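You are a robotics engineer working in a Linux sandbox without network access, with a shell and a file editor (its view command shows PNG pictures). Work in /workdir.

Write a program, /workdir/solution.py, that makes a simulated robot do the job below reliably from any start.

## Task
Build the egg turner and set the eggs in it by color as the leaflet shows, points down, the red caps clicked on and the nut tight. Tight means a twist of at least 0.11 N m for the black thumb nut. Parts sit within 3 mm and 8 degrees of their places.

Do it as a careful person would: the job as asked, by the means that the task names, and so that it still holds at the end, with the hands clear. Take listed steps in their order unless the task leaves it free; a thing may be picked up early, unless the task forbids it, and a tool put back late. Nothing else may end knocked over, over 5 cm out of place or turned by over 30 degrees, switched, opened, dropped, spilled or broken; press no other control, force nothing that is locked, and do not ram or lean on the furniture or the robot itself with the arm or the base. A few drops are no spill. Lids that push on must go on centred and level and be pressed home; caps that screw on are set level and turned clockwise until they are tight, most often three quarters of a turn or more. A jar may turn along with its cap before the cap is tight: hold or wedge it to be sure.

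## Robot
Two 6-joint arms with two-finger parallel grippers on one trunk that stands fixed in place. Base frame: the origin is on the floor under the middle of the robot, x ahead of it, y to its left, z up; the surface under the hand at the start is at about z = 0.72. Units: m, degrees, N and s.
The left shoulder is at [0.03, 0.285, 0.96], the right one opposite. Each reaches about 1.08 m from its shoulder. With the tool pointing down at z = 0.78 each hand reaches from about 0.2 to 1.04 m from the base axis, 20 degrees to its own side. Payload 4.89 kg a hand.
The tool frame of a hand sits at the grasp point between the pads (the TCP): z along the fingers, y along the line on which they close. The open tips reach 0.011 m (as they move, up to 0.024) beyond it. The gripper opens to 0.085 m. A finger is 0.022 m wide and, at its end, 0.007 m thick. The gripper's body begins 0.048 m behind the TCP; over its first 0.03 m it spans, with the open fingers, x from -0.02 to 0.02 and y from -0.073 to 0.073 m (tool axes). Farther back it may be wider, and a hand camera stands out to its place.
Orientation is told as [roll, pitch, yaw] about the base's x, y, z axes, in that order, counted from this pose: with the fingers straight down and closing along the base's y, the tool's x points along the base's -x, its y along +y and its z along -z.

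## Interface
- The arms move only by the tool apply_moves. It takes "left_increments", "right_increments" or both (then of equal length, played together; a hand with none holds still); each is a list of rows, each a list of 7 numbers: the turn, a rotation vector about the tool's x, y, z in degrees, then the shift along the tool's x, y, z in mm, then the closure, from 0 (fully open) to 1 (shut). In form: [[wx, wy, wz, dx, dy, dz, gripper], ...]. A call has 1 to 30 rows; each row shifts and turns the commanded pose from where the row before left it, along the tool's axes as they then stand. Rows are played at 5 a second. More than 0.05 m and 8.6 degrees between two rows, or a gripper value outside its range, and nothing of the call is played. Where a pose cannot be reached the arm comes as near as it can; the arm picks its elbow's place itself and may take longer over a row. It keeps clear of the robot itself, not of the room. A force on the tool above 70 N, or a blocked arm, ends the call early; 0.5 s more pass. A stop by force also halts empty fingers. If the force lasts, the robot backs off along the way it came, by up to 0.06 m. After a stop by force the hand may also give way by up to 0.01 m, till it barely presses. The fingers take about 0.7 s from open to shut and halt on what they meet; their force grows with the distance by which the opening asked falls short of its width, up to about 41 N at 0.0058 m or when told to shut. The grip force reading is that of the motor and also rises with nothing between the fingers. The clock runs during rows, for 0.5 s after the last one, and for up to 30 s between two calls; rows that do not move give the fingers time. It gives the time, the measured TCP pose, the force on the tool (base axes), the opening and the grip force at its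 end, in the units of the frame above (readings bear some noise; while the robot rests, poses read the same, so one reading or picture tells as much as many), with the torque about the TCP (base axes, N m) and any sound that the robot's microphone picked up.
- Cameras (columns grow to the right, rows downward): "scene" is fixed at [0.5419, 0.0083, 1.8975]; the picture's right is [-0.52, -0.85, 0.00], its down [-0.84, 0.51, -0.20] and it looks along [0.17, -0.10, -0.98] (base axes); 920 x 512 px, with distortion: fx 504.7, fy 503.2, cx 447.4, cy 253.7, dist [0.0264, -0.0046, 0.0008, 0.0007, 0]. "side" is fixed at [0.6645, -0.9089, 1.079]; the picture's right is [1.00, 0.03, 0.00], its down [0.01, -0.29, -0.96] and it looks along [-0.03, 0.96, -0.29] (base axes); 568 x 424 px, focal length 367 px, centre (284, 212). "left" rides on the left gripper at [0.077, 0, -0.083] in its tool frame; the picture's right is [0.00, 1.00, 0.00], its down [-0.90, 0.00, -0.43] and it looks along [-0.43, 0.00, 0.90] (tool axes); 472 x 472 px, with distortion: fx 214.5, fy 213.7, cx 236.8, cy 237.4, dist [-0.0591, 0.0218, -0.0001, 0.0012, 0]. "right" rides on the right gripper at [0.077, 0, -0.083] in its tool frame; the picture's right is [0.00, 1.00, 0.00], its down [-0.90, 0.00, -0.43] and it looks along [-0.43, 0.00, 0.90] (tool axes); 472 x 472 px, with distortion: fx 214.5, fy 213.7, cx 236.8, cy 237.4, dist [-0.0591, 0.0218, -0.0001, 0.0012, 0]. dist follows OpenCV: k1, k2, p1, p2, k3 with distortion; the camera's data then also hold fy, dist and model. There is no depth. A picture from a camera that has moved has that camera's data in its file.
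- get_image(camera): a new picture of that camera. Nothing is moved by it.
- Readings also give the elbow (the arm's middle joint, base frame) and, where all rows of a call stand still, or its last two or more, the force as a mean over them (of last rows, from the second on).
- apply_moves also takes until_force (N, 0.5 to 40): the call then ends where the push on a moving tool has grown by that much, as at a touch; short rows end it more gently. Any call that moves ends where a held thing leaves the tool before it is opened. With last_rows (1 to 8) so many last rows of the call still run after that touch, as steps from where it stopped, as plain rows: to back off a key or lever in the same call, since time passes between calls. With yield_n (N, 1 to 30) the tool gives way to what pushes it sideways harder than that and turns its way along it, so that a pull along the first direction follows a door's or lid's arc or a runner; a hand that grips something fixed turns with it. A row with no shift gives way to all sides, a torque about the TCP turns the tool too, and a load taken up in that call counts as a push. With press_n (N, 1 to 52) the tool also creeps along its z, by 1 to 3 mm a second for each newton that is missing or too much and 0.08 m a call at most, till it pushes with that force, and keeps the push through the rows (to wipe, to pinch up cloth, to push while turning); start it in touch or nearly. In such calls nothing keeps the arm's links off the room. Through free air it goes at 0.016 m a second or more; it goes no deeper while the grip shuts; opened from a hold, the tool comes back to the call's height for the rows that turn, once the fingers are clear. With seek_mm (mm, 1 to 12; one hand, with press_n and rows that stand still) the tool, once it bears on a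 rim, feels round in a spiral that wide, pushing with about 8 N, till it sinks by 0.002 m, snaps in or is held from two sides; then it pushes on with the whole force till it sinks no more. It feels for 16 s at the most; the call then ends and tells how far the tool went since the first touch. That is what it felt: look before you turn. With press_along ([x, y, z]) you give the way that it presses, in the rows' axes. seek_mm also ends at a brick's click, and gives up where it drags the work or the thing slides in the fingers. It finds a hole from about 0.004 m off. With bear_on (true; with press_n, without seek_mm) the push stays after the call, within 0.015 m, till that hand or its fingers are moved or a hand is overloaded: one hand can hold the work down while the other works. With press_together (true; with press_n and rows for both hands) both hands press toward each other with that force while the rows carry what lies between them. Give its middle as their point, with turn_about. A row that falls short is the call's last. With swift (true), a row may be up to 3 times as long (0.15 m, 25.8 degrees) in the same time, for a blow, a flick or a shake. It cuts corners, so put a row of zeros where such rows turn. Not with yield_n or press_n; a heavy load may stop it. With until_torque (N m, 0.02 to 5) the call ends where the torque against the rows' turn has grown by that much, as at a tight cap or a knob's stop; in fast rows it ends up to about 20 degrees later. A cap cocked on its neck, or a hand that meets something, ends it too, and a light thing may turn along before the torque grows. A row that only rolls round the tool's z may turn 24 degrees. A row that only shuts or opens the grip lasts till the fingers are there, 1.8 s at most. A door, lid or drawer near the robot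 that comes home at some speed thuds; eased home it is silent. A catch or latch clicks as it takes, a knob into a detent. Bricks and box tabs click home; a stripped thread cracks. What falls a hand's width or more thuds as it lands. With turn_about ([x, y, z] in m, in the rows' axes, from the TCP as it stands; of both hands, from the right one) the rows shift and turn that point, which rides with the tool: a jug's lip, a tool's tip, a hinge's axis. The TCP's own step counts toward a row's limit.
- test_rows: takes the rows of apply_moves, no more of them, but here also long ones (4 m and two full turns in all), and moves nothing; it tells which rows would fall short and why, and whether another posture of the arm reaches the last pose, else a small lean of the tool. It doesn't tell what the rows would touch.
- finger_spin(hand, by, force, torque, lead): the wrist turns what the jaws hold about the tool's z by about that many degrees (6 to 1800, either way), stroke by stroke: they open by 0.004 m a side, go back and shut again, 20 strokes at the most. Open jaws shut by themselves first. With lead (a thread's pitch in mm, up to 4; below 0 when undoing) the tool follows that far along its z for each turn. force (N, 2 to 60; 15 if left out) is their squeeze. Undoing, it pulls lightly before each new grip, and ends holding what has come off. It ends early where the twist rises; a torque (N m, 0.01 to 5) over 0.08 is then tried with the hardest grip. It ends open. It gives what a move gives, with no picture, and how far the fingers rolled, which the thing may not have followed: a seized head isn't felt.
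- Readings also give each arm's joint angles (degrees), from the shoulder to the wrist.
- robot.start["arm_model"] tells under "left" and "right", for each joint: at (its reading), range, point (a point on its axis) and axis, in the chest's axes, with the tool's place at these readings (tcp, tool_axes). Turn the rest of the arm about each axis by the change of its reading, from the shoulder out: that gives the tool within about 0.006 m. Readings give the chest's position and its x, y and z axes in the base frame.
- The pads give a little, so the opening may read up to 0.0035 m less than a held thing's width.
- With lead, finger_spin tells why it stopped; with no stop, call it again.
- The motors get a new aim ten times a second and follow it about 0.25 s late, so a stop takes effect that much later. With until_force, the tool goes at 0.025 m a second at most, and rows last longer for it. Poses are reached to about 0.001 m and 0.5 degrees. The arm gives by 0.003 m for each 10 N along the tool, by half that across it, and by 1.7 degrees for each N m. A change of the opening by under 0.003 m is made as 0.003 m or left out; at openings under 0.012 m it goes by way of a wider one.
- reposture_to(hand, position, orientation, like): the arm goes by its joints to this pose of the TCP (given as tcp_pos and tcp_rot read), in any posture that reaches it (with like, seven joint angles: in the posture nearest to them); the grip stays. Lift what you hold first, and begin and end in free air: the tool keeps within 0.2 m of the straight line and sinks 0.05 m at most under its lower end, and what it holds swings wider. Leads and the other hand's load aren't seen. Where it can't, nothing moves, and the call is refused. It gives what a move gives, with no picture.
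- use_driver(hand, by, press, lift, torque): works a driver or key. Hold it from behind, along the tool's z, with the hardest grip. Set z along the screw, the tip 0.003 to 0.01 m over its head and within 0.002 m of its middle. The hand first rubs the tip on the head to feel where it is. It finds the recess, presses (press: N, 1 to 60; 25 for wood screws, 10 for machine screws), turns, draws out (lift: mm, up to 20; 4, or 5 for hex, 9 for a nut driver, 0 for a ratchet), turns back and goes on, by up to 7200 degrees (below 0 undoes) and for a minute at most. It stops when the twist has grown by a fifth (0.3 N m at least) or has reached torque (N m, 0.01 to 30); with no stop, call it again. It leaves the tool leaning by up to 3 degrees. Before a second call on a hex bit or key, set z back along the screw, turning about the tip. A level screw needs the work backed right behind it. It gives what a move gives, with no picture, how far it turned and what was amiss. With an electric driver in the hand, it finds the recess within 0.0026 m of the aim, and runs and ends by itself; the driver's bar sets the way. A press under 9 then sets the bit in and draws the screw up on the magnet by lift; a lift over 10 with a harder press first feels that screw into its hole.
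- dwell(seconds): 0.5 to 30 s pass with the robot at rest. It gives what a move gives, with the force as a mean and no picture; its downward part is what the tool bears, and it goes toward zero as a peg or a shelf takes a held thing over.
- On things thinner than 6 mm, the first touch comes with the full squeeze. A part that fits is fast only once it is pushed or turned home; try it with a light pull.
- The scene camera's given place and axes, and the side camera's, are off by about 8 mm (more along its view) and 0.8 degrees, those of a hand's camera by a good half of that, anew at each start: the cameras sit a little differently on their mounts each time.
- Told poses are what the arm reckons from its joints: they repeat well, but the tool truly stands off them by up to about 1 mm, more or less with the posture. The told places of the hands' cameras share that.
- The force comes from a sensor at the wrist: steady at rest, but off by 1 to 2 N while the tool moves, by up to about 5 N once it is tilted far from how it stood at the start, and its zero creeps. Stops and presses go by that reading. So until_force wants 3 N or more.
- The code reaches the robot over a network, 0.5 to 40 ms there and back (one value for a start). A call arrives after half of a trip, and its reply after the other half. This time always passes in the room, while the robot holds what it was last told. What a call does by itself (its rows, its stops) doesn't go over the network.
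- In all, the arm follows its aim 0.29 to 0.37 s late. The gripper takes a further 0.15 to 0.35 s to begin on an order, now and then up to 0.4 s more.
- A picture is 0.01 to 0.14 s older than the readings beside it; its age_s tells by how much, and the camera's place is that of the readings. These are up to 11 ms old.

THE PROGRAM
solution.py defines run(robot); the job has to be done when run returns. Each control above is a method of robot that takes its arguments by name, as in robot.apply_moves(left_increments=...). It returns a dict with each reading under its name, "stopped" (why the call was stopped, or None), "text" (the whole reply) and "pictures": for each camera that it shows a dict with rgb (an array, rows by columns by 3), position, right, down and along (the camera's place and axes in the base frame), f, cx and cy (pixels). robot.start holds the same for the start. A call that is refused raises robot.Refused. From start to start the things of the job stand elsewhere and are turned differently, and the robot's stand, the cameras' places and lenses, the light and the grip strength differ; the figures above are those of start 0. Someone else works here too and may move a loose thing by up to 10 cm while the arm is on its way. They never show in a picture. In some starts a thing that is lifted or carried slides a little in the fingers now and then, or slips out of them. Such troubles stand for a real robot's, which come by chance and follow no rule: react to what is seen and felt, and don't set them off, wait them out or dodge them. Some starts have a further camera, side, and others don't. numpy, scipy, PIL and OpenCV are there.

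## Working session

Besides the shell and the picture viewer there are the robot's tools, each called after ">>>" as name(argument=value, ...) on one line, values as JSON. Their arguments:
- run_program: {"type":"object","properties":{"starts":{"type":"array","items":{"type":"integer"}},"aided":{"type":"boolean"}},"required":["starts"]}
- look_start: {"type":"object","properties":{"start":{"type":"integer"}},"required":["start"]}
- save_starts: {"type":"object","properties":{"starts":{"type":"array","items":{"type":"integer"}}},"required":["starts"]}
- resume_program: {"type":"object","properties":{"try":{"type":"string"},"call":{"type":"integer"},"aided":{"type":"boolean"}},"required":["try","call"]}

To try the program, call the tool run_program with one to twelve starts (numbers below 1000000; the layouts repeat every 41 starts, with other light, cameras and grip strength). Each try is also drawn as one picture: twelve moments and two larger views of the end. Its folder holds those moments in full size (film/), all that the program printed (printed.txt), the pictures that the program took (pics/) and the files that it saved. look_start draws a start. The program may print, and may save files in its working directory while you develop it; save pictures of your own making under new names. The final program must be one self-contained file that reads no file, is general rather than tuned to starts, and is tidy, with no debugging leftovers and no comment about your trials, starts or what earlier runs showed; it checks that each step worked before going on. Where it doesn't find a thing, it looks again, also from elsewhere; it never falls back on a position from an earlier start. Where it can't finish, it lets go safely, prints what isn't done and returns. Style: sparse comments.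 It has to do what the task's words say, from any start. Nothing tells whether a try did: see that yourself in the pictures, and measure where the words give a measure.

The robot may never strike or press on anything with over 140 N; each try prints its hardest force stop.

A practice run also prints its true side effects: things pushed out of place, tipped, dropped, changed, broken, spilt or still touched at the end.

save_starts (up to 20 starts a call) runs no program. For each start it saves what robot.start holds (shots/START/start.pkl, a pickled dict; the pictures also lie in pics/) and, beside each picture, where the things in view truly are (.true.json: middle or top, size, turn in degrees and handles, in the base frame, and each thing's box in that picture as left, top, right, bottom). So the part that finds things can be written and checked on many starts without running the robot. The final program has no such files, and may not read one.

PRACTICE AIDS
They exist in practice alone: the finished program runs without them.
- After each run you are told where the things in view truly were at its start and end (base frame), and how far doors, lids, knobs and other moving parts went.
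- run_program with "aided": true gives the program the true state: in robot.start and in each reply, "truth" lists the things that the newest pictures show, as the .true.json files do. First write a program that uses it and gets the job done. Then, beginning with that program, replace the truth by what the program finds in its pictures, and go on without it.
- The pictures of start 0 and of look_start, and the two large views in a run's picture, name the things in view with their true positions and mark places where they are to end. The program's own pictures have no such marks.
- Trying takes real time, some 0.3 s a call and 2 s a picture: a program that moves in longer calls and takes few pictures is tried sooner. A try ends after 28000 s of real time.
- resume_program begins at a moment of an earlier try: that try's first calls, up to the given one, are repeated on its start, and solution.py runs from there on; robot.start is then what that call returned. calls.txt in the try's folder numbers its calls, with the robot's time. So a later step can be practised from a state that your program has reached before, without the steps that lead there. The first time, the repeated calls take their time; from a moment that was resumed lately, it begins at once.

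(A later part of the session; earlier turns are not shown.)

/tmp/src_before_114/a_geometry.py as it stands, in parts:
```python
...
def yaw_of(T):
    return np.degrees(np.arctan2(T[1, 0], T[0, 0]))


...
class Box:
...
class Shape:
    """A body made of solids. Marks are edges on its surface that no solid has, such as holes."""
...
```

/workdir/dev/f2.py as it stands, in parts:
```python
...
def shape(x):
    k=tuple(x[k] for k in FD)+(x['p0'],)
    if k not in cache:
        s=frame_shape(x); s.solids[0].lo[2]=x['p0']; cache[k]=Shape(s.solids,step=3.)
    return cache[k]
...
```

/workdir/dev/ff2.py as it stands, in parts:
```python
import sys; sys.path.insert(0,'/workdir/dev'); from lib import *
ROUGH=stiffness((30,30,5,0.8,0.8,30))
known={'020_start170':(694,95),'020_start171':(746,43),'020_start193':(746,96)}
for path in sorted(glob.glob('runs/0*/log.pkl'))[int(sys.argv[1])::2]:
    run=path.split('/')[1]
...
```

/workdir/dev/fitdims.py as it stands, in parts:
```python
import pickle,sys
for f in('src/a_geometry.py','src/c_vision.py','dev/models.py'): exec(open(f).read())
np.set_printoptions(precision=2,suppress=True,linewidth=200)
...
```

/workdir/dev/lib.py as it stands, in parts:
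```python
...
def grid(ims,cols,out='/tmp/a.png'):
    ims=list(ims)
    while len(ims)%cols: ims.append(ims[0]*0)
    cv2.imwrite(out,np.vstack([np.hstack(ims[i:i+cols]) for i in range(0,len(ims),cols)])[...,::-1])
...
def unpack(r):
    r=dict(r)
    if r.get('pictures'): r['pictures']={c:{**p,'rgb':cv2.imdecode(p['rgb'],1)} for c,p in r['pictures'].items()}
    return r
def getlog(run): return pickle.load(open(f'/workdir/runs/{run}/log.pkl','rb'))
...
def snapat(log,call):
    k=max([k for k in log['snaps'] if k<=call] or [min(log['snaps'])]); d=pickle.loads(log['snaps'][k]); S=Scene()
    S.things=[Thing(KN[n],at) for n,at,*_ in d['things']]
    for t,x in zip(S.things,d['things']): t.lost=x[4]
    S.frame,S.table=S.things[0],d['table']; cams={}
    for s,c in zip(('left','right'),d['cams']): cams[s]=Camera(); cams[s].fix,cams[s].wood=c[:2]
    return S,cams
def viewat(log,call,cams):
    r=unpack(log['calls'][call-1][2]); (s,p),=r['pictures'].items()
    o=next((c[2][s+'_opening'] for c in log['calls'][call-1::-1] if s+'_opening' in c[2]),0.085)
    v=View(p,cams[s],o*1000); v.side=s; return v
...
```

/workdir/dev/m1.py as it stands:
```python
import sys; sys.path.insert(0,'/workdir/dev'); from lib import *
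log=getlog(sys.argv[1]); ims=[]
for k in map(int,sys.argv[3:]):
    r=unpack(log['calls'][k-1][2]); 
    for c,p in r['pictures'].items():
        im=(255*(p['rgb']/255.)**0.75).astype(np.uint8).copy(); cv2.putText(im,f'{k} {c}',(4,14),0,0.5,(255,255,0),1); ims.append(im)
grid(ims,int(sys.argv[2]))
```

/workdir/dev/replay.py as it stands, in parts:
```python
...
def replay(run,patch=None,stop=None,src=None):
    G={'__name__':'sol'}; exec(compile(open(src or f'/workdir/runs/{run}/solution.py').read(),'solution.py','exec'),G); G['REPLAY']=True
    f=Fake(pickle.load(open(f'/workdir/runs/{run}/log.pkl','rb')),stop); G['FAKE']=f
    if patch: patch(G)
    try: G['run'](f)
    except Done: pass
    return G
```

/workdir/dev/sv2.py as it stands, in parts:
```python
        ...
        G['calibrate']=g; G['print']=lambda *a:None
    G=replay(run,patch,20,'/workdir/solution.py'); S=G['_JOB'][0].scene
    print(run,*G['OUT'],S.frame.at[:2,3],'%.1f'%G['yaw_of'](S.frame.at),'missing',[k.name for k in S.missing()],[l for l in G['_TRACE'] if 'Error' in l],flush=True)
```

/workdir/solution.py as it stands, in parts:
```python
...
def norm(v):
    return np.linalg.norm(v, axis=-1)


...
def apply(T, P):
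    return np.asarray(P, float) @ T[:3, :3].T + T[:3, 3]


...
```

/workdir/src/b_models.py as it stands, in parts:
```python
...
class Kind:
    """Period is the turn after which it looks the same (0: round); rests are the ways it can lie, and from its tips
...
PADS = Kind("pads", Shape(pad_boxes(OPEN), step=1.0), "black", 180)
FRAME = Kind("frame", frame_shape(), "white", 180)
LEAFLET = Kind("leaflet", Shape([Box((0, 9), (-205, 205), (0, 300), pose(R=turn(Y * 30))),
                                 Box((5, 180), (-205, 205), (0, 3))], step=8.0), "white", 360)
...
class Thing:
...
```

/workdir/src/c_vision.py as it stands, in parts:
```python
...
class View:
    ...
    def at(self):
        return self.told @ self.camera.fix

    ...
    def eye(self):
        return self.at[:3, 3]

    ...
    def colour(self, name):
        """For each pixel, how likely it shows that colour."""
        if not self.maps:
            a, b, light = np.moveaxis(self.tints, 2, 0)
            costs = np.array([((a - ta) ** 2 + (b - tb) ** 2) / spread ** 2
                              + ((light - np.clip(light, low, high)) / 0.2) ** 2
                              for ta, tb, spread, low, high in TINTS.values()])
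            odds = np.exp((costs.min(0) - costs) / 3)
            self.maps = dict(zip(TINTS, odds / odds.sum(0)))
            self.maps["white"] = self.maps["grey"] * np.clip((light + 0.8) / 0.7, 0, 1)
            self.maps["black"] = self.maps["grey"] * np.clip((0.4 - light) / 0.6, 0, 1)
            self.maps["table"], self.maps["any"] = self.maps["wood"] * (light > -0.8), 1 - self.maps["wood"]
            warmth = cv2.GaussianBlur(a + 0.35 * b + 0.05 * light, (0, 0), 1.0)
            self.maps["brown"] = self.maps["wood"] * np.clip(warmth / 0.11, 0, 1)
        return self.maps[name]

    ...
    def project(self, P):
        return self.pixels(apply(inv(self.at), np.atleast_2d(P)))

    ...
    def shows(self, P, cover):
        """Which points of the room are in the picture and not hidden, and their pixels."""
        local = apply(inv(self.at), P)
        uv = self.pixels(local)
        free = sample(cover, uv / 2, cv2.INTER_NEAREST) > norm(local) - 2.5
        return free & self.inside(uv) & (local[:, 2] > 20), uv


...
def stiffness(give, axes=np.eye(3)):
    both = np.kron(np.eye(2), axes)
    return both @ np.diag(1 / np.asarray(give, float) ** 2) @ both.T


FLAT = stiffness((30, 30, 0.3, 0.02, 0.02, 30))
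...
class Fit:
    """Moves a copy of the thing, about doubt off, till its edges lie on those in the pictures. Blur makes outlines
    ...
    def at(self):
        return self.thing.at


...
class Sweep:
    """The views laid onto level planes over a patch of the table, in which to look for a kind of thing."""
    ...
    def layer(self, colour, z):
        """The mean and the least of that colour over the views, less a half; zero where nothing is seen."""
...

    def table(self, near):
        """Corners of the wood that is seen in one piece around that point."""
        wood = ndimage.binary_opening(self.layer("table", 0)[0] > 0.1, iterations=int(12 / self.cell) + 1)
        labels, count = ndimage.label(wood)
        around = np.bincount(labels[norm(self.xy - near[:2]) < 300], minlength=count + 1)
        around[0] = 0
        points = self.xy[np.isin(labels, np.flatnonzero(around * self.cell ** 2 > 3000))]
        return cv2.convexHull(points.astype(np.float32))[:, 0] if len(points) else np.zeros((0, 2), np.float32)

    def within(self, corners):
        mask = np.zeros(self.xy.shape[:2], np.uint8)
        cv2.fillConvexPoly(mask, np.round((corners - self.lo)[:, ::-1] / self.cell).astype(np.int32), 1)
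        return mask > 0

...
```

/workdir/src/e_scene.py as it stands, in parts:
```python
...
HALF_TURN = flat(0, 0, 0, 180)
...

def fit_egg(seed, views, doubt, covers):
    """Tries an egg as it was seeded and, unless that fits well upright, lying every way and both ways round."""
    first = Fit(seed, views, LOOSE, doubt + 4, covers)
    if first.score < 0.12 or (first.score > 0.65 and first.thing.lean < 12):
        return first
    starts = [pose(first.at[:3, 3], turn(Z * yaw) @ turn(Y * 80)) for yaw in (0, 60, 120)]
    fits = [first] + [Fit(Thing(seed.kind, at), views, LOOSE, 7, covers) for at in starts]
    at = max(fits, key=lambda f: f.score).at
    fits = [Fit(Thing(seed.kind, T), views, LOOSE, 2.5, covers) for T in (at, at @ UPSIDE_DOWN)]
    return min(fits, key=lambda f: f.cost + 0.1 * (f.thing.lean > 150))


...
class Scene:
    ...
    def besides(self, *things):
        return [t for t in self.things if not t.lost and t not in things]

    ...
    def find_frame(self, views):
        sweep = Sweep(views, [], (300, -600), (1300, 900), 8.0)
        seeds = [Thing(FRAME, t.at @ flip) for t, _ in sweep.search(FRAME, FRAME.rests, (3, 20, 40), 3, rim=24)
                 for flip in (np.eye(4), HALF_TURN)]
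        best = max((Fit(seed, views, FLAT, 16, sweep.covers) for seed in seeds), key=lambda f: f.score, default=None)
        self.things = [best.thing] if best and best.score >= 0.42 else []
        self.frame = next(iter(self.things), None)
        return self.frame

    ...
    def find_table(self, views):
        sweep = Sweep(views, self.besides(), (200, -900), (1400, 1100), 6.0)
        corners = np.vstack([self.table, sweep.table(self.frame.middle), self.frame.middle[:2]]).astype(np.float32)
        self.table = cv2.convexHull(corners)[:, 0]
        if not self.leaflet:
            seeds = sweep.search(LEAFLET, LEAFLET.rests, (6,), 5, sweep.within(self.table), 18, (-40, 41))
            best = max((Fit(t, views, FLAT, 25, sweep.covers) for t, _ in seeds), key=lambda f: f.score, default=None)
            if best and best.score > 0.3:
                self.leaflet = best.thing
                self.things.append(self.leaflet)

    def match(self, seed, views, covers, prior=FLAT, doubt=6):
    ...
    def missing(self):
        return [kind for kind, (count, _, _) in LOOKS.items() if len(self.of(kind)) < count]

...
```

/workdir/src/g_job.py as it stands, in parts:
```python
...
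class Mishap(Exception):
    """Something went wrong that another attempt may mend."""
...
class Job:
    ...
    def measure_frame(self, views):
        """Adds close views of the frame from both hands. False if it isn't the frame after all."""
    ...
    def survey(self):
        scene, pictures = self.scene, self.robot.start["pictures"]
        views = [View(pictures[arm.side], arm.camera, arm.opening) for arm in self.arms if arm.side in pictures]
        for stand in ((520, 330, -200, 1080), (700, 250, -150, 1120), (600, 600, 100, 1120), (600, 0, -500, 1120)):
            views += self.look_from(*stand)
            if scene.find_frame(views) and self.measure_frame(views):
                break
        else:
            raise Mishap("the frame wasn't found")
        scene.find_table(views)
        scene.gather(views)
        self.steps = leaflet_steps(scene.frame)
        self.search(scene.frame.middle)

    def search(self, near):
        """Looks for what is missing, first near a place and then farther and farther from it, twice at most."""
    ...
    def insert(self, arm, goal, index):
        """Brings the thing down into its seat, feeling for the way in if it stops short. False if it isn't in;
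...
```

```bash
cd /workdir; cat > /tmp/e.py <<'E'
import sys; sys.path.insert(0,'/workdir/dev'); from ed import sub
sub('src/e_scene.py',('''        seeds = [Thing(FRAME, t.at @ flip) for t, _ in sweep.search(FRAME, FRAME.rests, (3, 20, 40), 3, rim=24)
                 for flip in (np.eye(4), HALF_TURN)]
        best = max((Fit(seed, views, FLAT, 16, sweep.covers) for seed in seeds), key=lambda f: f.score, default=None)
        self.things = [best.thing] if best and best.score >= 0.42 else []
''','''        seeds = [Thing(FRAME, t.at @ flip) for t, _ in sweep.search(FRAME, FRAME.rests, (3, 20, 40), 6, rim=24)
                 for flip in (np.eye(4), HALF_TURN)]
        score, seed = max(((rough_score(t, views, sweep.covers), t) for t in seeds), key=lambda p: p[0], default=(0, None))
        self.things = [Fit(seed, views, FLAT, 16, sweep.covers).thing] if score > 0.55 else []
'''),('''def fit_egg(''','''def rough_score(seed, views, covers):
    """How well a thing fits each view on its own, as the cameras disagree till they are calibrated."""
    prior = stiffness((30, 30, 5, 0.8, 0.8, 30))
    fits = [Fit(seed, [v], prior, 16, [c]) for v, c in zip(views, covers) if v.shows(seed.points, c)[0].mean() > 0.4]
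    return sum(fit.score * fit.seen for fit in fits) / (sum(fit.seen for fit in fits) + 0.3)


def fit_egg('''))
E
python3 /tmp/e.py; head -60 runs/020_start167/trace.txt | cut -c1-170
```

```text
[20 36.7]   add egg board [ 714.75 -244.79  731.85] lean 0 yaw 90
[20 36.7]   add cradle [682.25 390.32 752.4 ] lean 0 yaw 22
[20 36.7]   add link bar [685.28 493.65 730.65] lean 0 yaw 170
[20 36.7]   add motor [ 993.31 -245.64  758.05] lean 0 yaw 101
[20 36.7]   add cap [ 891.69 -160.26  727.75] lean 0 yaw -0
[20 36.7]   add cap [876.22 -90.03 727.8 ] lean 0 yaw 0
[20 36.7]   add cap [870.02  39.87 727.82] lean 0 yaw 0
[20 36.7]   add white egg [ 677.13 -244.2   758.77] lean 3 yaw -1
[20 36.7]   add white egg [ 832.5  -151.35  748.18] lean 1 yaw -0
[20 36.7]   add blue egg [ 594.11 -155.23  749.1 ] lean 1 yaw -1
[20 36.7]   add blue egg [ 684.58 -376.15  739.65] lean 84 yaw 16
[20 36.7]   add brown egg [ 553.19 -266.15  748.43] lean 3 yaw -2
[20 36.7]   add brown egg [ 888.44 -248.77  747.03] lean 7 yaw 2
[20 36.7]   add thumb nut [ 641.07 -397.29  726.79] lean 0 yaw -0
[20 36.7]  search [740.48  49.33 752.33] ['cradle']
[139 353.9] == REARRANGE blue egg [ 684.58 -376.15  739.65] lean 84
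[146 373.7]    fit blue egg score 0.68 sharp 0.87 seen 1.00 moved [-0.61  0.5   0.05] [ 0.57  0.21 -1.16]
[146 373.7]  pick right cost 16.6 at [ 691.33 -384.86  751.8 ] lean 44 roll -48 thing lean 87
[147 373.7]    apply_moves {'until_force': 5} z 752.3 F [1.2, -0.2, -0.3] open 0.0592 
[148 378.1]    fit blue egg score 0.46 sharp 0.83 seen 1.00 moved [ 0.12 -0.1   0.05] [ 0.85  0.35 -0.21]
[151 380.8]  gripped 42.8 force 5.3
[154 392.9]    fit egg board score 0.45 sharp 0.76 seen 0.40 moved [ 1.27 -0.51 -0.09] [-0.    0.   -0.01]
[155 394.2]  lined up True blue egg [ -60.75 -220.9    54.47] lean [0.02 0.23]
[156 394.2]    apply_moves {'until_force': 5} z 769.0 F [-1.5, -1.8, 2.8] open 0.0428 
[156 396.9]  lowered to 0.2 blue egg [ -61.04 -220.35   36.95] lean [ 0.18 -0.33]
[156 396.9]  inserted True blue egg [ -61.04 -220.35   36.95] lean [ 0.18 -0.33]
[159 400.0]    fit blue egg score 0.84 sharp 0.84 seen 0.72 moved [-0.04  0.15 -0.1 ] [-0.05 -0.22  0.  ]
[159 400.0]  put blue egg [ -60.89 -220.86   36.63] lean [-0.03 -0.2 ]
[159 400.0] === ATTEMPT cradle 1
[162 408.9]    fit cradle score 0.56 sharp 0.84 seen 0.97 moved [0.12 0.1  0.01] [-0.   -0.   -0.08]
[162 408.9]  pick left cost 0.3 at [682.38 390.42 746.09] lean 0 roll 13 thing lean 0
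[163 408.9]    apply_moves {'until_force': 5} z 746.1 F [0.0, 0.5, 0.0] open 0.0301 
[164 412.8]    fit cradle score 0.62 sharp 0.79 seen 0.77 moved [ 0.03  0.1  -0.13] [-0.    0.    0.13]
[167 415.6]  gripped 13.9 force 33.8
[169 419.7]    fit frame score 0.88 sharp 0.88 seen 0.62 moved [ 0.42 -1.47 -0.2 ] [-0.01 -0.    0.03]
[171 421.2]    fit frame score 0.88 sharp 0.88 seen 0.60 moved [-0.01 -0.06 -0.32] [-0.01  0.    0.01]
[172 422.5]  lined up True cradle [  0.4  -35.03  64.25] lean [ 0.02 -0.03] yaw -0.2
[173 422.5]    apply_moves {'until_force': 5} z 766.2 F [-0.4, 0.3, 0.7] open 0.0139 stopped in row 20 (left hand): the force on the tool changed by as muc
[173 427.1]  lowered to 0.2 cradle [  0.84 -35.2   20.25] lean [ 0.02 -0.13] yaw -0.2
[174 427.1]  inserted True cradle [  0.83 -34.86  20.15] lean [ 0.03 -0.1 ] yaw -0.1
[177 429.8]    fit cradle score 0.81 sharp 0.84 seen 0.90 moved [ 0.7  -0.03  0.1 ] [ 0.06  0.11 -0.19]
[177 429.8]  put cradle [  0.64 -34.99  20.1 ] lean [0.06 0.11] yaw -0.2
[177 429.8] === ATTEMPT cradle 2
[177 429.8]  search [740.32  49.47 752.31] ['cradle']
[296 725.2] !!! MISHAP no cradle was found
[296 725.2] === ATTEMPT cradle 2
[296 725.2]  search [739.88  51.17 752.66] ['cradle']
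[296 725.2] !!! MISHAP no cradle was found
[296 725.2] === ATTEMPT cradle 2
[296 725.2]  search [739.88  51.17 752.66] ['cradle']
[296 725.2] !!! MISHAP no cradle was found
[296 725.2] === ATTEMPT cradle 2
[296 725.2]  search [739.88  51.17 752.66] ['cradle']
[296 725.2] !!! MISHAP no cradle was found
[296 725.2] === ATTEMPT cradle 2
[296 725.2]  search [739.88  51.17 752.66] ['cradle']
[296 725.2] !!! MISHAP no cradle was found
[296 725.2] === ATTEMPT cradle 2
[296 725.2]  search [739.88  51.17 752.66] ['cradle']
[296 725.2] !!! MISHAP no cradle was found
```

```bash
cd /workdir; cat > /tmp/t.py <<'E'
import sys; sys.path.insert(0,'/workdir/dev'); from lib import *
log=getlog('020_start167'); S,cams=snapat(log,139)
print(S.table); print([(t.kind.name,t.middle) for t in S.things[:2]])
calls=[k+1 for k,c in enumerate(log['calls']) if c[0]=='get_image' and k<139]
V=[viewat(log,c,cams) for c in calls]
for c,v in zip(calls,V): print(c,v.side,v.eye,v.project(np.array([[901,335,740.],[769,567,740]])).ravel())
E
python3 /tmp/t.py | head -40
```

```text
[[1184. -456.]
 [1178. -354.]
 [ 914.  246.]
 [ 638.  624.]
 [ 620.  642.]
 [ 410.  648.]
 [ 392.  630.]
 [ 386. -360.]
 [ 386. -516.]
 [ 392. -528.]
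 [ 410. -546.]
 [ 938. -546.]
 [1166. -540.]
 [1184. -522.]]
[('frame', array([739.91,  51.  , 752.84])), ('leaflet', array([1025.33,   47.7 ,  847.81]))]
2 left [ 440.99  333.42 1160.73] [235.83 322.94 329.95 283.34]
3 right [ 441.25 -199.05 1163.  ] [431.36 319.93 553.45 282.79]
5 left [ 660.59  359.73 1140.23] [223.42 257.7  341.82 198.44]
6 right [ 661.25 -293.15 1143.4 ] [522.99 255.58 754.77 190.63]
9 right [750.   -18.93 999.41] [103.02 328.06 164.03 407.4 ]
11 right [665.34  11.79 999.7 ] [305.24 357.27 437.28 364.19]
13 right [663.95 101.28 999.9 ] [ 499.65  192.19  932.36 -187.32]
16 left [745.08 128.09 994.22] [  455.66  -336.48   -37.21 -2732.7 ]
18 left [662.84  91.38 994.12] [486.12 215.04 882.76 -87.04]
20 left [669.27   0.81 995.23] [287.23 365.38 410.5  378.54]
22 left [657.87 -50.17 981.41] [257.84 332.42 352.71 350.51]
24 left [628.14 113.31 982.12] [ 476.95  204.98 1030.08 -145.09]
26 left [783.29 171.56 982.31] [ 4.21e+02 -6.99e+02  7.32e+09  2.31e+10]
28 left [782.45 245.91 982.82] [   415.01   -218.53  -4240.37 -19471.81]
30 left [631.7  174.01 982.12] [408.09 234.17 794.19   2.17]
32 left [675.73  13.47 981.9 ] [230.42 318.1  330.37 344.7 ]
34 left [ 653.09 -196.27  981.71] [324.83 350.45 413.6  358.42]
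36 left [648.96 -29.15 982.61] [  815.66    21.5   4153.81 -2340.65]
38 left [812.19   4.12 981.6 ] [1.48e+09 8.23e+09 3.87e+10 6.84e+10]
40 left [621.39 240.68 982.51] [ 9.07e+02 -6.23e+02  8.10e+08 -1.37e+10]
42 left [464.31 187.11 982.42] [423.53 286.96 710.73 146.61]
44 left [488.68  21.5  981.91] [187.32 343.99 287.1  359.78]
46 left [840.69  15.47 982.82] [292.19 290.95 382.7  328.38]
48 left [802.97 165.08 982.4 ] [ 419.26  123.88 1168.19 -463.82]
50 left [927.99 255.51 982.52] [  177.94   -54.5  -2436.69 -4531.06]
```

```bash
cd /workdir; python3 dev/m1.py 020_start167 4 2 3 5 6 9 11 14 20
```

```text
(no output)
```

View /tmp/a.png

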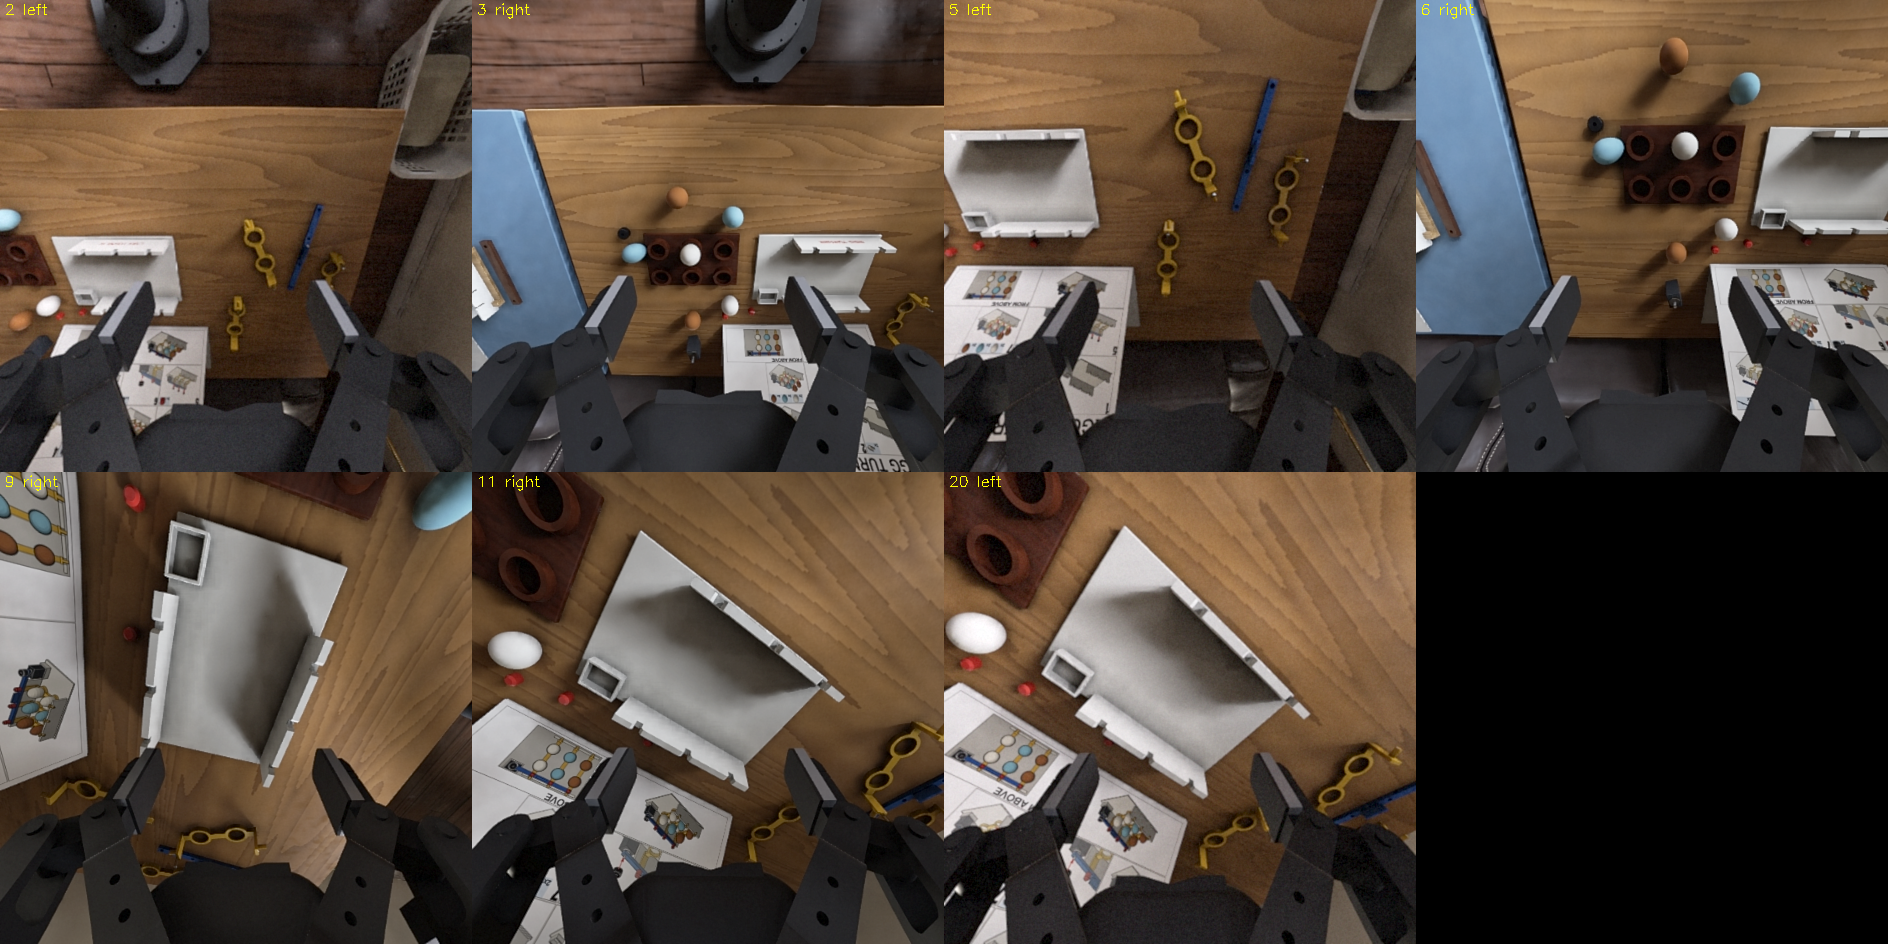

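```bash
cd /workdir; cat > /tmp/t.py <<'E'
import sys; sys.path.insert(0,'/workdir/dev'); from lib import *
ims=[]
for path in sorted(glob.glob('runs/0*/log.pkl')):
    run=path.split('/')[1]
    if run<'012': continue
    log=getlog(run)
    if log.get('resume') or not log['snaps']: continue
    S,_=snapat(log,0); im=np.zeros((200,260,3),np.uint8)
    px=lambda p: np.c_[(1100-np.atleast_2d(p)[:,1])/8,(1500-np.atleast_2d(p)[:,0])/8].astype(np.int32)
    cv2.polylines(im,[px(S.table)],True,(0,255,0)); r=cv2.minAreaRect(S.table); cv2.polylines(im,[px(cv2.boxPoints(r))],True,(255,0,0))
    for t in S.things:
        for p in px(t.points): im[np.clip(p[1],0,199),np.clip(p[0],0,259)]=255
    cv2.putText(im,run[4:]+' %d %d %.0f'%(*sorted(r[1]),r[2]),(4,14),0,0.45,(255,255,0),1); ims.append(im)
grid(ims,7)
E
python3 /tmp/t.py; grep -n "on_table\|\.table\b" src/*.py | cut -c1-170
```

```text
src/e_scene.py:128:        self.things, self.table = [], np.zeros((0, 2), np.float32)
src/e_scene.py:140:    def on_table(self, p, margin=0.0):
src/e_scene.py:141:        return cv2.pointPolygonTest(self.table, (float(p[0]), float(p[1])), True) >= margin
src/e_scene.py:189:        corners = np.vstack([self.table, sweep.table(self.frame.middle), self.frame.middle[:2]]).astype(np.float32)
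src/e_scene.py:190:        self.table = cv2.convexHull(corners)[:, 0]
src/e_scene.py:192:            seeds = sweep.search(LEAFLET, LEAFLET.rests, (6,), 5, sweep.within(self.table), 18, (-40, 41))
src/e_scene.py:220:        lo, hi = self.table.min(0) - 20, self.table.max(0) + 20
src/e_scene.py:240:                     sweep.search(kind, rests, LOOKS[kind][1], count, sweep.within(self.table)) if value > 0.25]
src/e_scene.py:269:        if not self.on_table(thing.middle) or low < -5 or min([low] + [t.distance(points).min() for t in near]) > 9:
src/f_plan.py:231:    for p in sorted((p for p in grid if scene.on_table(p, 60)), key=effort):
src/f_plan.py:234:                     and all(scene.on_table(q, 25) for q in apply(T, corners))]
src/f_plan.py:287:        if not scene.on_table(p, min(70.0, far.min() - 30)) or not arm.reaches(raised(T, 20), min(-2.0, far.min() - 30)):
src/g_job.py:161:        for spot in [near] + sorted(filter(scene.on_table, grid), key=lambda p: norm(p - near)):
```

View /tmp/a.png

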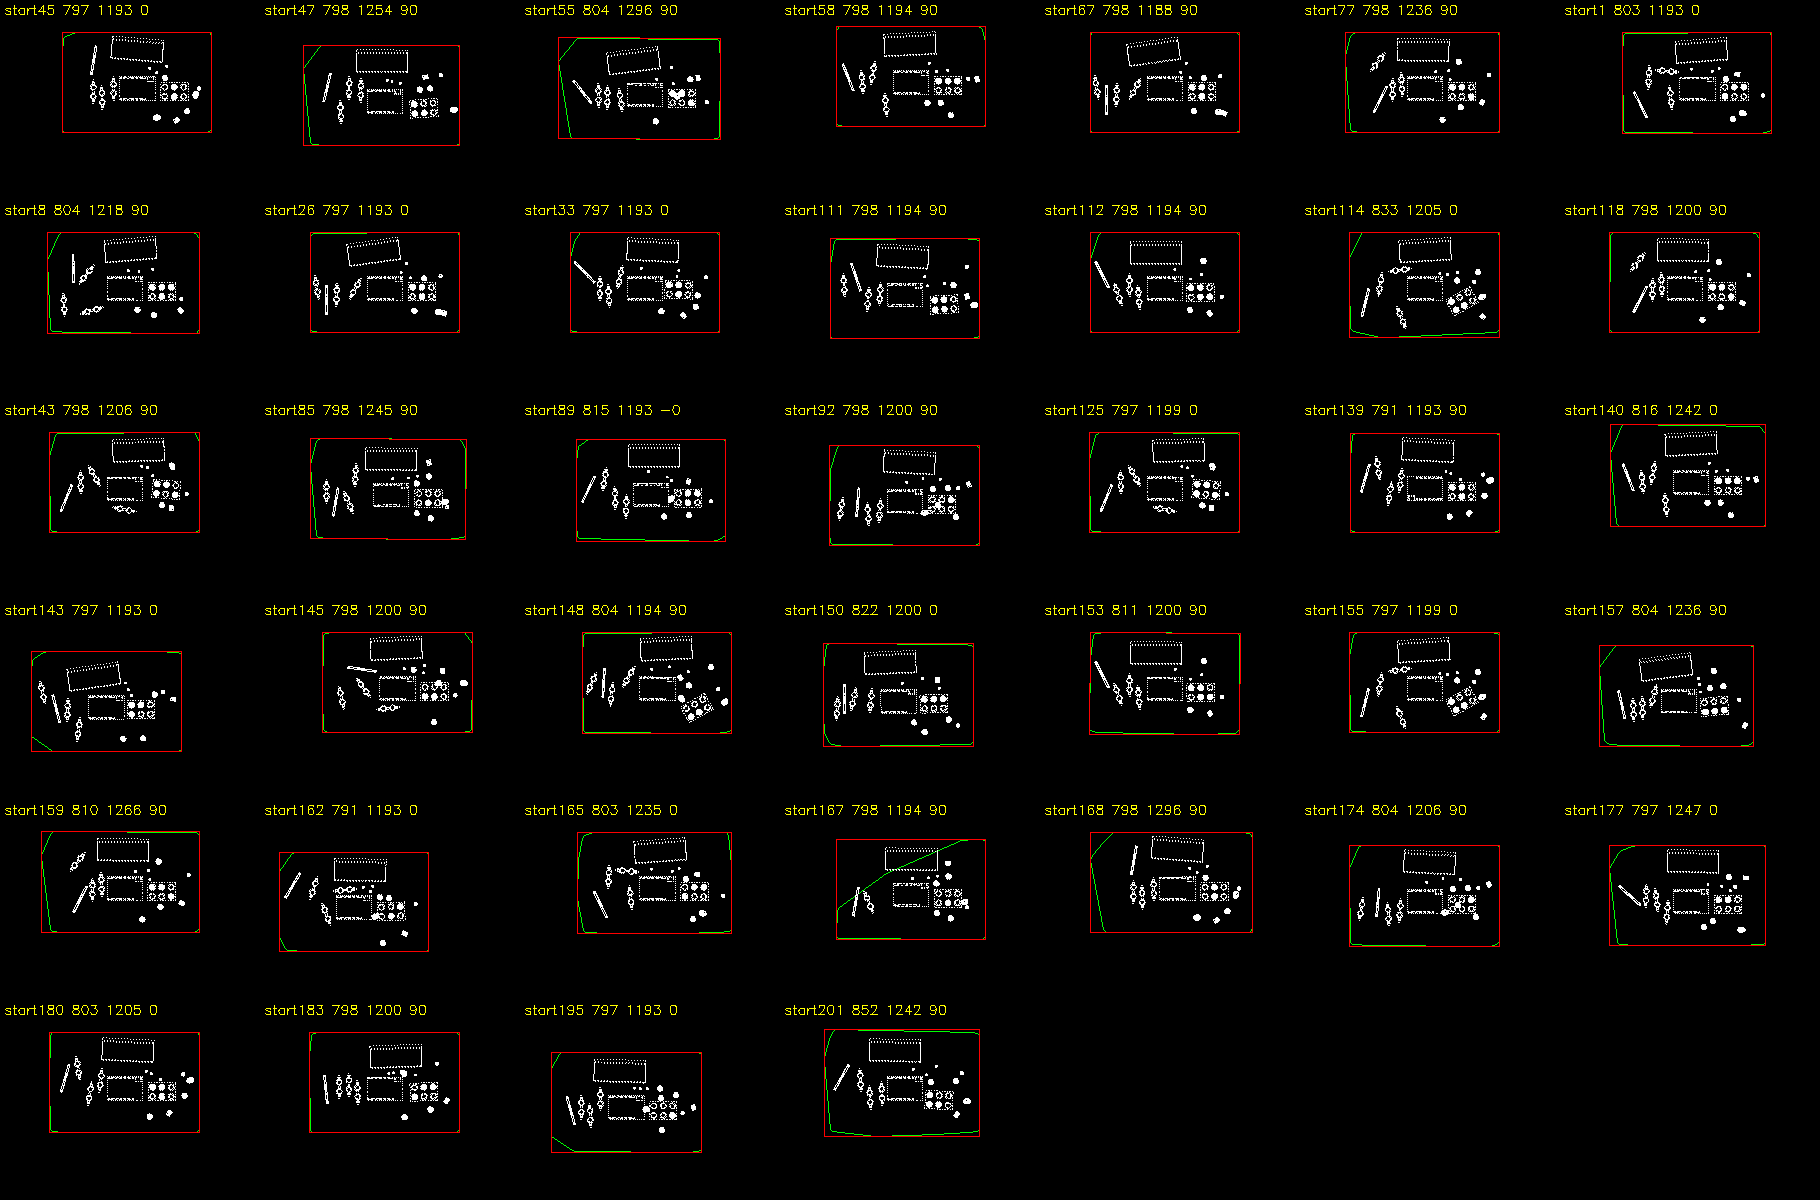

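```bash
cd /workdir; cat > dev/tb.py <<'E'
import sys; sys.path.insert(0,'/workdir/dev'); from lib import *
TOP=Kind("table top", Shape([Box((-400,400),(-600,600),(-30,0))],step=50.0),"wood",180)
ims=[]
for path in sorted(glob.glob('runs/0*/log.pkl'))[int(sys.argv[1])::2]:
    run=path.split('/')[1]
    if run<'012': continue
    log=getlog(run)
    if log.get('resume') or not log['snaps']: continue
    S,cams=snapat(log,0); st=unpack(log['start']); V=[View(st['pictures'][s],cams[s],85) for s in ('left','right')]
    calls=[k+1 for k,c in enumerate(log['calls']) if c[0]=='get_image'][:10]
    V+=[viewat(log,c,cams) for c in calls[:4]+calls[5:6]+calls[8:9]]
    t0=time.time()
    sweep=Sweep(V,[S.frame],(100,-1000),(1500,1200),6.0); out=[]
    for col in ('table','wood'):
        r=sweep.search(TOP,[np.eye(4)],(-0.01,),1,None,24,(-8,9),col)
        out+=['%s %s %.0f %.2f |'%(col,t.at[:2,3],yaw_of(t.at),v) for t,v in r]
    print(run,*out,'hull',S.table.min(0)+(400,600),'frame',S.frame.at[:2,3],'%.1fs'%(time.time()-t0),flush=True)
E
python3 dev/tb.py 0 > /tmp/o0 2>&1 & python3 dev/tb.py 1 > /tmp/o1 2>&1; wait; sort /tmp/o0 /tmp/o1
```

```text
012_start45 table [838.   2.] 0 0.68 | wood [838.   2.] 0 0.60 | hull [840.   6.] frame [790.37   0.78] 0.9s
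012_start47 table [736. 104.] 0 0.63 | wood [736.  98.] 0 0.58 | hull [738. 102.] frame [689.9  101.14] 1.1s
012_start55 table [790.  98.] 0 0.61 | wood [790.  98.] 0 0.49 | hull [786.  96.] frame [740.29  99.68] 0.9s
012_start58 table [886.  50.] 0 0.70 | wood [886.  50.] 0 0.59 | hull [888.  54.] frame [839.79  50.36] 0.8s
012_start67 table [838. 104.] 0 0.68 | wood [838. 104.] 0 0.54 | hull [840. 108.] frame [790.14 100.85] 0.9s
012_start77 table [838. 104.] 0 0.68 | wood [838.  98.] 0 0.56 | hull [840. 102.] frame [790.16  99.26] 0.8s
015_start1 table [838.   2.] 0 0.66 | wood [838.   2.] 0 0.56 | hull [834.   6.] frame [789.29  -0.55] 0.8s
015_start8 table [838. 104.] 0 0.62 | wood [838. 104.] 0 0.49 | hull [834. 102.] frame [789.95 100.83] 0.9s
016_start26 table [838.  98.] 0 0.70 | wood [838.  98.] 0 0.60 | hull [840. 102.] frame [789.86 100.13] 0.9s
016_start33 table [838. 104.] 0 0.69 | wood [838.  98.] 0 0.54 | hull [840. 102.] frame [790.15  99.82] 1.0s
017_start111 table [790.  98.] 0 0.68 | wood [790.  98.] 0 0.60 | hull [792. 102.] frame [739.91 100.55] 1.2s
017_start112 table [838. 104.] 0 0.68 | wood [838. 104.] 0 0.57 | hull [840. 102.] frame [790.49 101.15] 0.9s
017_start114 table [838.  98.] 0 0.61 | wood [838.  98.] 0 0.49 | hull [804. 102.] frame [790.1   99.08] 1.0s
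017_start118 table [838. 104.] 0 0.69 | wood [838. 104.] 0 0.59 | hull [840. 102.] frame [789.66 100.41] 0.9s
017_start43 table [838. 104.] 0 0.69 | wood [838. 104.] 0 0.54 | hull [840. 102.] frame [789.07 100.89] 1.0s
017_start85 table [784.  50.] 0 0.64 | wood [790.  50.] 0 0.52 | hull [786.  54.] frame [739.62  51.01] 1.0s
017_start89 table [784.  56.] 0 0.61 | wood [784.  50.] 0 0.48 | hull [768.  54.] frame [740.25  51.35] 1.0s
017_start92 table [736.  98.] 0 0.68 | wood [736. 104.] 0 0.58 | hull [738. 102.] frame [690.41 100.84] 0.9s
018_start125 table [838. 104.] 0 0.68 | wood [838.  98.] 0 0.57 | hull [840. 102.] frame [789.69 100.36] 0.9s
018_start139 table [838. 104.] 0 0.67 | wood [838. 104.] 0 0.56 | hull [840. 102.] frame [790.28 100.23] 0.8s
018_start140 table [886.  50.] 0 0.64 | wood [892.  50.] 0 0.51 | hull [888.  54.] frame [840.23  49.83] 0.9s
018_start143 table [688. 248.] 0 0.62 | wood [688. 248.] 0 0.57 | hull [690. 252.] frame [640.03 249.74] 0.9s
018_start145 table [838.   2.] 0 0.72 | wood [838.   2.] 0 0.58 | hull [840.   0.] frame [790.2  -0.5] 0.9s
018_start148 table [838.  -4.] 0 0.63 | wood [838.   2.] 0 0.51 | hull [834.   6.] frame [789.57   0.38] 0.8s
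018_start150 table [742. 152.] 0 0.63 | wood [742. 146.] 0 0.55 | hull [732. 150.] frame [689.8  150.24] 0.9s
018_start153 table [832.  98.] 0 0.65 | wood [832.  98.] 0 0.55 | hull [822. 102.] frame [789.42 101.35] 0.9s
018_start155 table [838.  98.] 0 0.69 | wood [838.  98.] 0 0.55 | hull [840. 102.] frame [790.18 100.7 ] 0.7s
018_start157 table [742. 152.] 0 0.61 | wood [742. 146.] 0 0.53 | hull [732. 150.] frame [690.6  149.79] 0.8s
018_start159 table [838. 104.] 0 0.67 | wood [844. 104.] 0 0.53 | hull [840. 102.] frame [790.95 100.64] 1.0s
018_start162 table [688. 344.] 0 0.67 | wood [688. 350.] 0 0.64 | hull [690. 354.] frame [639.81 349.98] 0.9s
020_start165 table [838.   2.] 0 0.59 | wood [838.   2.] 0 0.48 | hull [834.   6.] frame [790.52  -0.16] 0.9s
020_start167 table [784.  44.] 0 0.49 | wood [784.  50.] 0 0.55 | hull [786.  54.] frame [739.92  50.98] 1.0s
020_start168 table [838.   2.] 0 0.65 | wood [838.  -4.] 0 0.54 | hull [840.   0.] frame [789.55  -0.32] 0.8s
020_start174 table [736.  98.] 0 0.64 | wood [742.  98.] 0 0.53 | hull [732. 102.] frame [690.03 100.38] 0.9s
020_start177 table [736.  56.] 0 0.65 | wood [736.  50.] 0 0.60 | hull [738.  54.] frame [689.48  50.18] 1.3s
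020_start180 table [838. 104.] 0 0.65 | wood [844.  98.] 0 0.49 | hull [840. 102.] frame [790.31 100.2 ] 0.8s
020_start183 table [838. 104.] 0 0.68 | wood [838.  98.] 0 0.61 | hull [840. 102.] frame [789.46 101.22] 0.6s
020_start195 table [688. 248.] 0 0.62 | wood [688. 248.] 0 0.59 | hull [684. 252.] frame [640.22 249.7 ] 0.6s
020_start201 table [838. 104.] 0 0.58 | wood [838.  98.] 0 0.50 | hull [810. 102.] frame [790.26 100.94] 1.2s
```

```bash
cd /workdir; cat > /tmp/e.py <<'E'
import sys; sys.path.insert(0,'/workdir/dev'); from ed import sub
sub('src/e_scene.py',('''        sweep = Sweep(views, self.besides(), (200, -900), (1400, 1100), 6.0)
        corners = np.vstack([self.table, sweep.table(self.frame.middle), self.frame.middle[:2]]).astype(np.float32)
        self.table = cv2.convexHull(corners)[:, 0]
        if not self.leaflet:
            seeds = sweep.search(LEAFLET, LEAFLET.rests, (6,), 5, sweep.within(self.table), 18, (-40, 41))
            best = max((Fit(t, views, FLAT, 25, sweep.covers) for t, _ in seeds), key=lambda f: f.score, default=None)
            if best and best.score > 0.3:
                self.leaflet = best.thing
                self.things.append(self.leaflet)
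''','''        """Finds the table top under the frame, and the leaflet that stands on it. False if no such top shows."""
        middle = self.frame.middle[:2]
        sweep = Sweep(views, self.besides(), middle - (800, 1100), middle + (800, 1100), 6.0)
        tops = sweep.search(TOP, [np.eye(4)], (-0.1,), 1, norm(sweep.xy - middle) < 400, 24, (-8, 9))
        if not tops:
            return False
        corners = TOP.shape.hi * [(1, 1, 0), (-1, 1, 0), (-1, -1, 0), (1, -1, 0)]
        self.table = apply(tops[0][0].at, corners)[:, :2].astype(np.float32)
        seeds = sweep.search(LEAFLET, LEAFLET.rests, (6,), 5, sweep.within(self.table), 18, (-40, 41))
        best = max((Fit(t, views, FLAT, 25, sweep.covers) for t, _ in seeds), key=lambda f: f.score, default=None)
        if best and best.score > 0.3:
            self.leaflet = best.thing
            self.things.append(self.leaflet)
        return True
'''),('''        self.things, self.table = [], np.zeros((0, 2), np.float32)
        self.frame, self.leaflet, self.blocked = None, None, []
''','''        self.things, self.blocked = [], []
        self.table = self.frame = self.leaflet = None
'''))
sub('src/c_vision.py',('''    def table(self, near):
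        """Corners of the wood that is seen in one piece around that point."""
        wood = ndimage.binary_opening(self.layer("table", 0)[0] > 0.1, iterations=int(12 / self.cell) + 1)
        labels, count = ndimage.label(wood)
        around = np.bincount(labels[norm(self.xy - near[:2]) < 300], minlength=count + 1)
        around[0] = 0
        points = self.xy[np.isin(labels, np.flatnonzero(around * self.cell ** 2 > 3000))]
        return cv2.convexHull(points.astype(np.float32))[:, 0] if len(points) else np.zeros((0, 2), np.float32)

''',''),('''            self.maps["table"], self.maps["any"] = self.maps["wood"] * (light > -0.8), 1 - self.maps["wood"]
''','''            self.maps["any"] = 1 - self.maps["wood"]
'''))
sub('src/b_models.py',('''FRAME = Kind(''','''TOP = Kind("table top", Shape([Box((-400, 400), (-600, 600), (-30, 0))], step=50.0), "wood", 180)
FRAME = Kind('''))
sub('src/g_job.py',('''            if scene.find_frame(views) and self.measure_frame(views):
                break
        else:
            raise Mishap("the frame wasn't found")
        scene.find_table(views)
''','''            if scene.find_frame(views) and self.measure_frame(views) and scene.find_table(views):
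                break
        else:
            raise Mishap("the frame wasn't found on the table")
'''))
E
python3 /tmp/e.py; grep -n "leaflet" src/*.py | cut -c1-160; dev/mk.sh; cat > dev/sv3.py <<'E'
# replay the survey of runs with the current source; report fits
import sys; sys.path.insert(0,'/workdir/dev'); from replay import *
for run in sys.argv[1:]:
    def patch(G):
        f=G['calibrate']; G['OUT']=[]
        def g(*a): r=f(*a); G['OUT'].append('%.2f'%r.score); return r
        G['calibrate']=g; G['print']=lambda *a:None
        acc=G['Scene'].accept; G['SC']=[]
        def accept(self,fits,least):
            n=len(self.things); acc(self,fits,least)
            for t in self.things[n:]: G['SC'].append('%s%+.2f'%(t.kind.name[:3],next(f.score for f,_ in fits if f.thing is t)-G['LEAST'][t.kind]))
        G['Scene'].accept=accept
    G=replay(run,patch,20,'/workdir/solution.py'); S=G['_JOB'][0].scene
    print(run,*G['OUT'],S.frame and (S.frame.at[:2,3].round(),round(G['yaw_of'](S.frame.at))),'leaflet',bool(S.leaflet),'missing',[k.name for k in S.missing()],[l for l in G['_TRACE'] if 'Error' in l],*[s for s in G['SC'] if float(s[3:])<0.1],flush=True)
E
python3 dev/sv3.py 020_start167 020_start174
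```

```text
src/a_geometry.py:1:"""Builds the egg turner as its leaflet shows and sets the eggs in it. Lengths are in mm, angles in degrees."""
src/b_models.py:77:LEAFLET = Kind("leaflet", Shape([Box((0, 9), (-205, 205), (0, 300), pose(R=turn(Y * 30))),
src/e_scene.py:129:        self.table = self.frame = self.leaflet = None
src/e_scene.py:188:        """Finds the table top under the frame, and the leaflet that stands on it. False if no such top shows."""
src/e_scene.py:199:            self.leaflet = best.thing
src/e_scene.py:200:            self.things.append(self.leaflet)
src/g_job.py:38:def leaflet_steps(frame):
src/g_job.py:152:        self.steps = leaflet_steps(scene.frame)
020_start167 0.89 0.91 (array([740.,  49.]), 0) leaflet True missing [] []
020_start174 0.83 0.90 (array([690., 100.]), 0) leaflet True missing [] []
```

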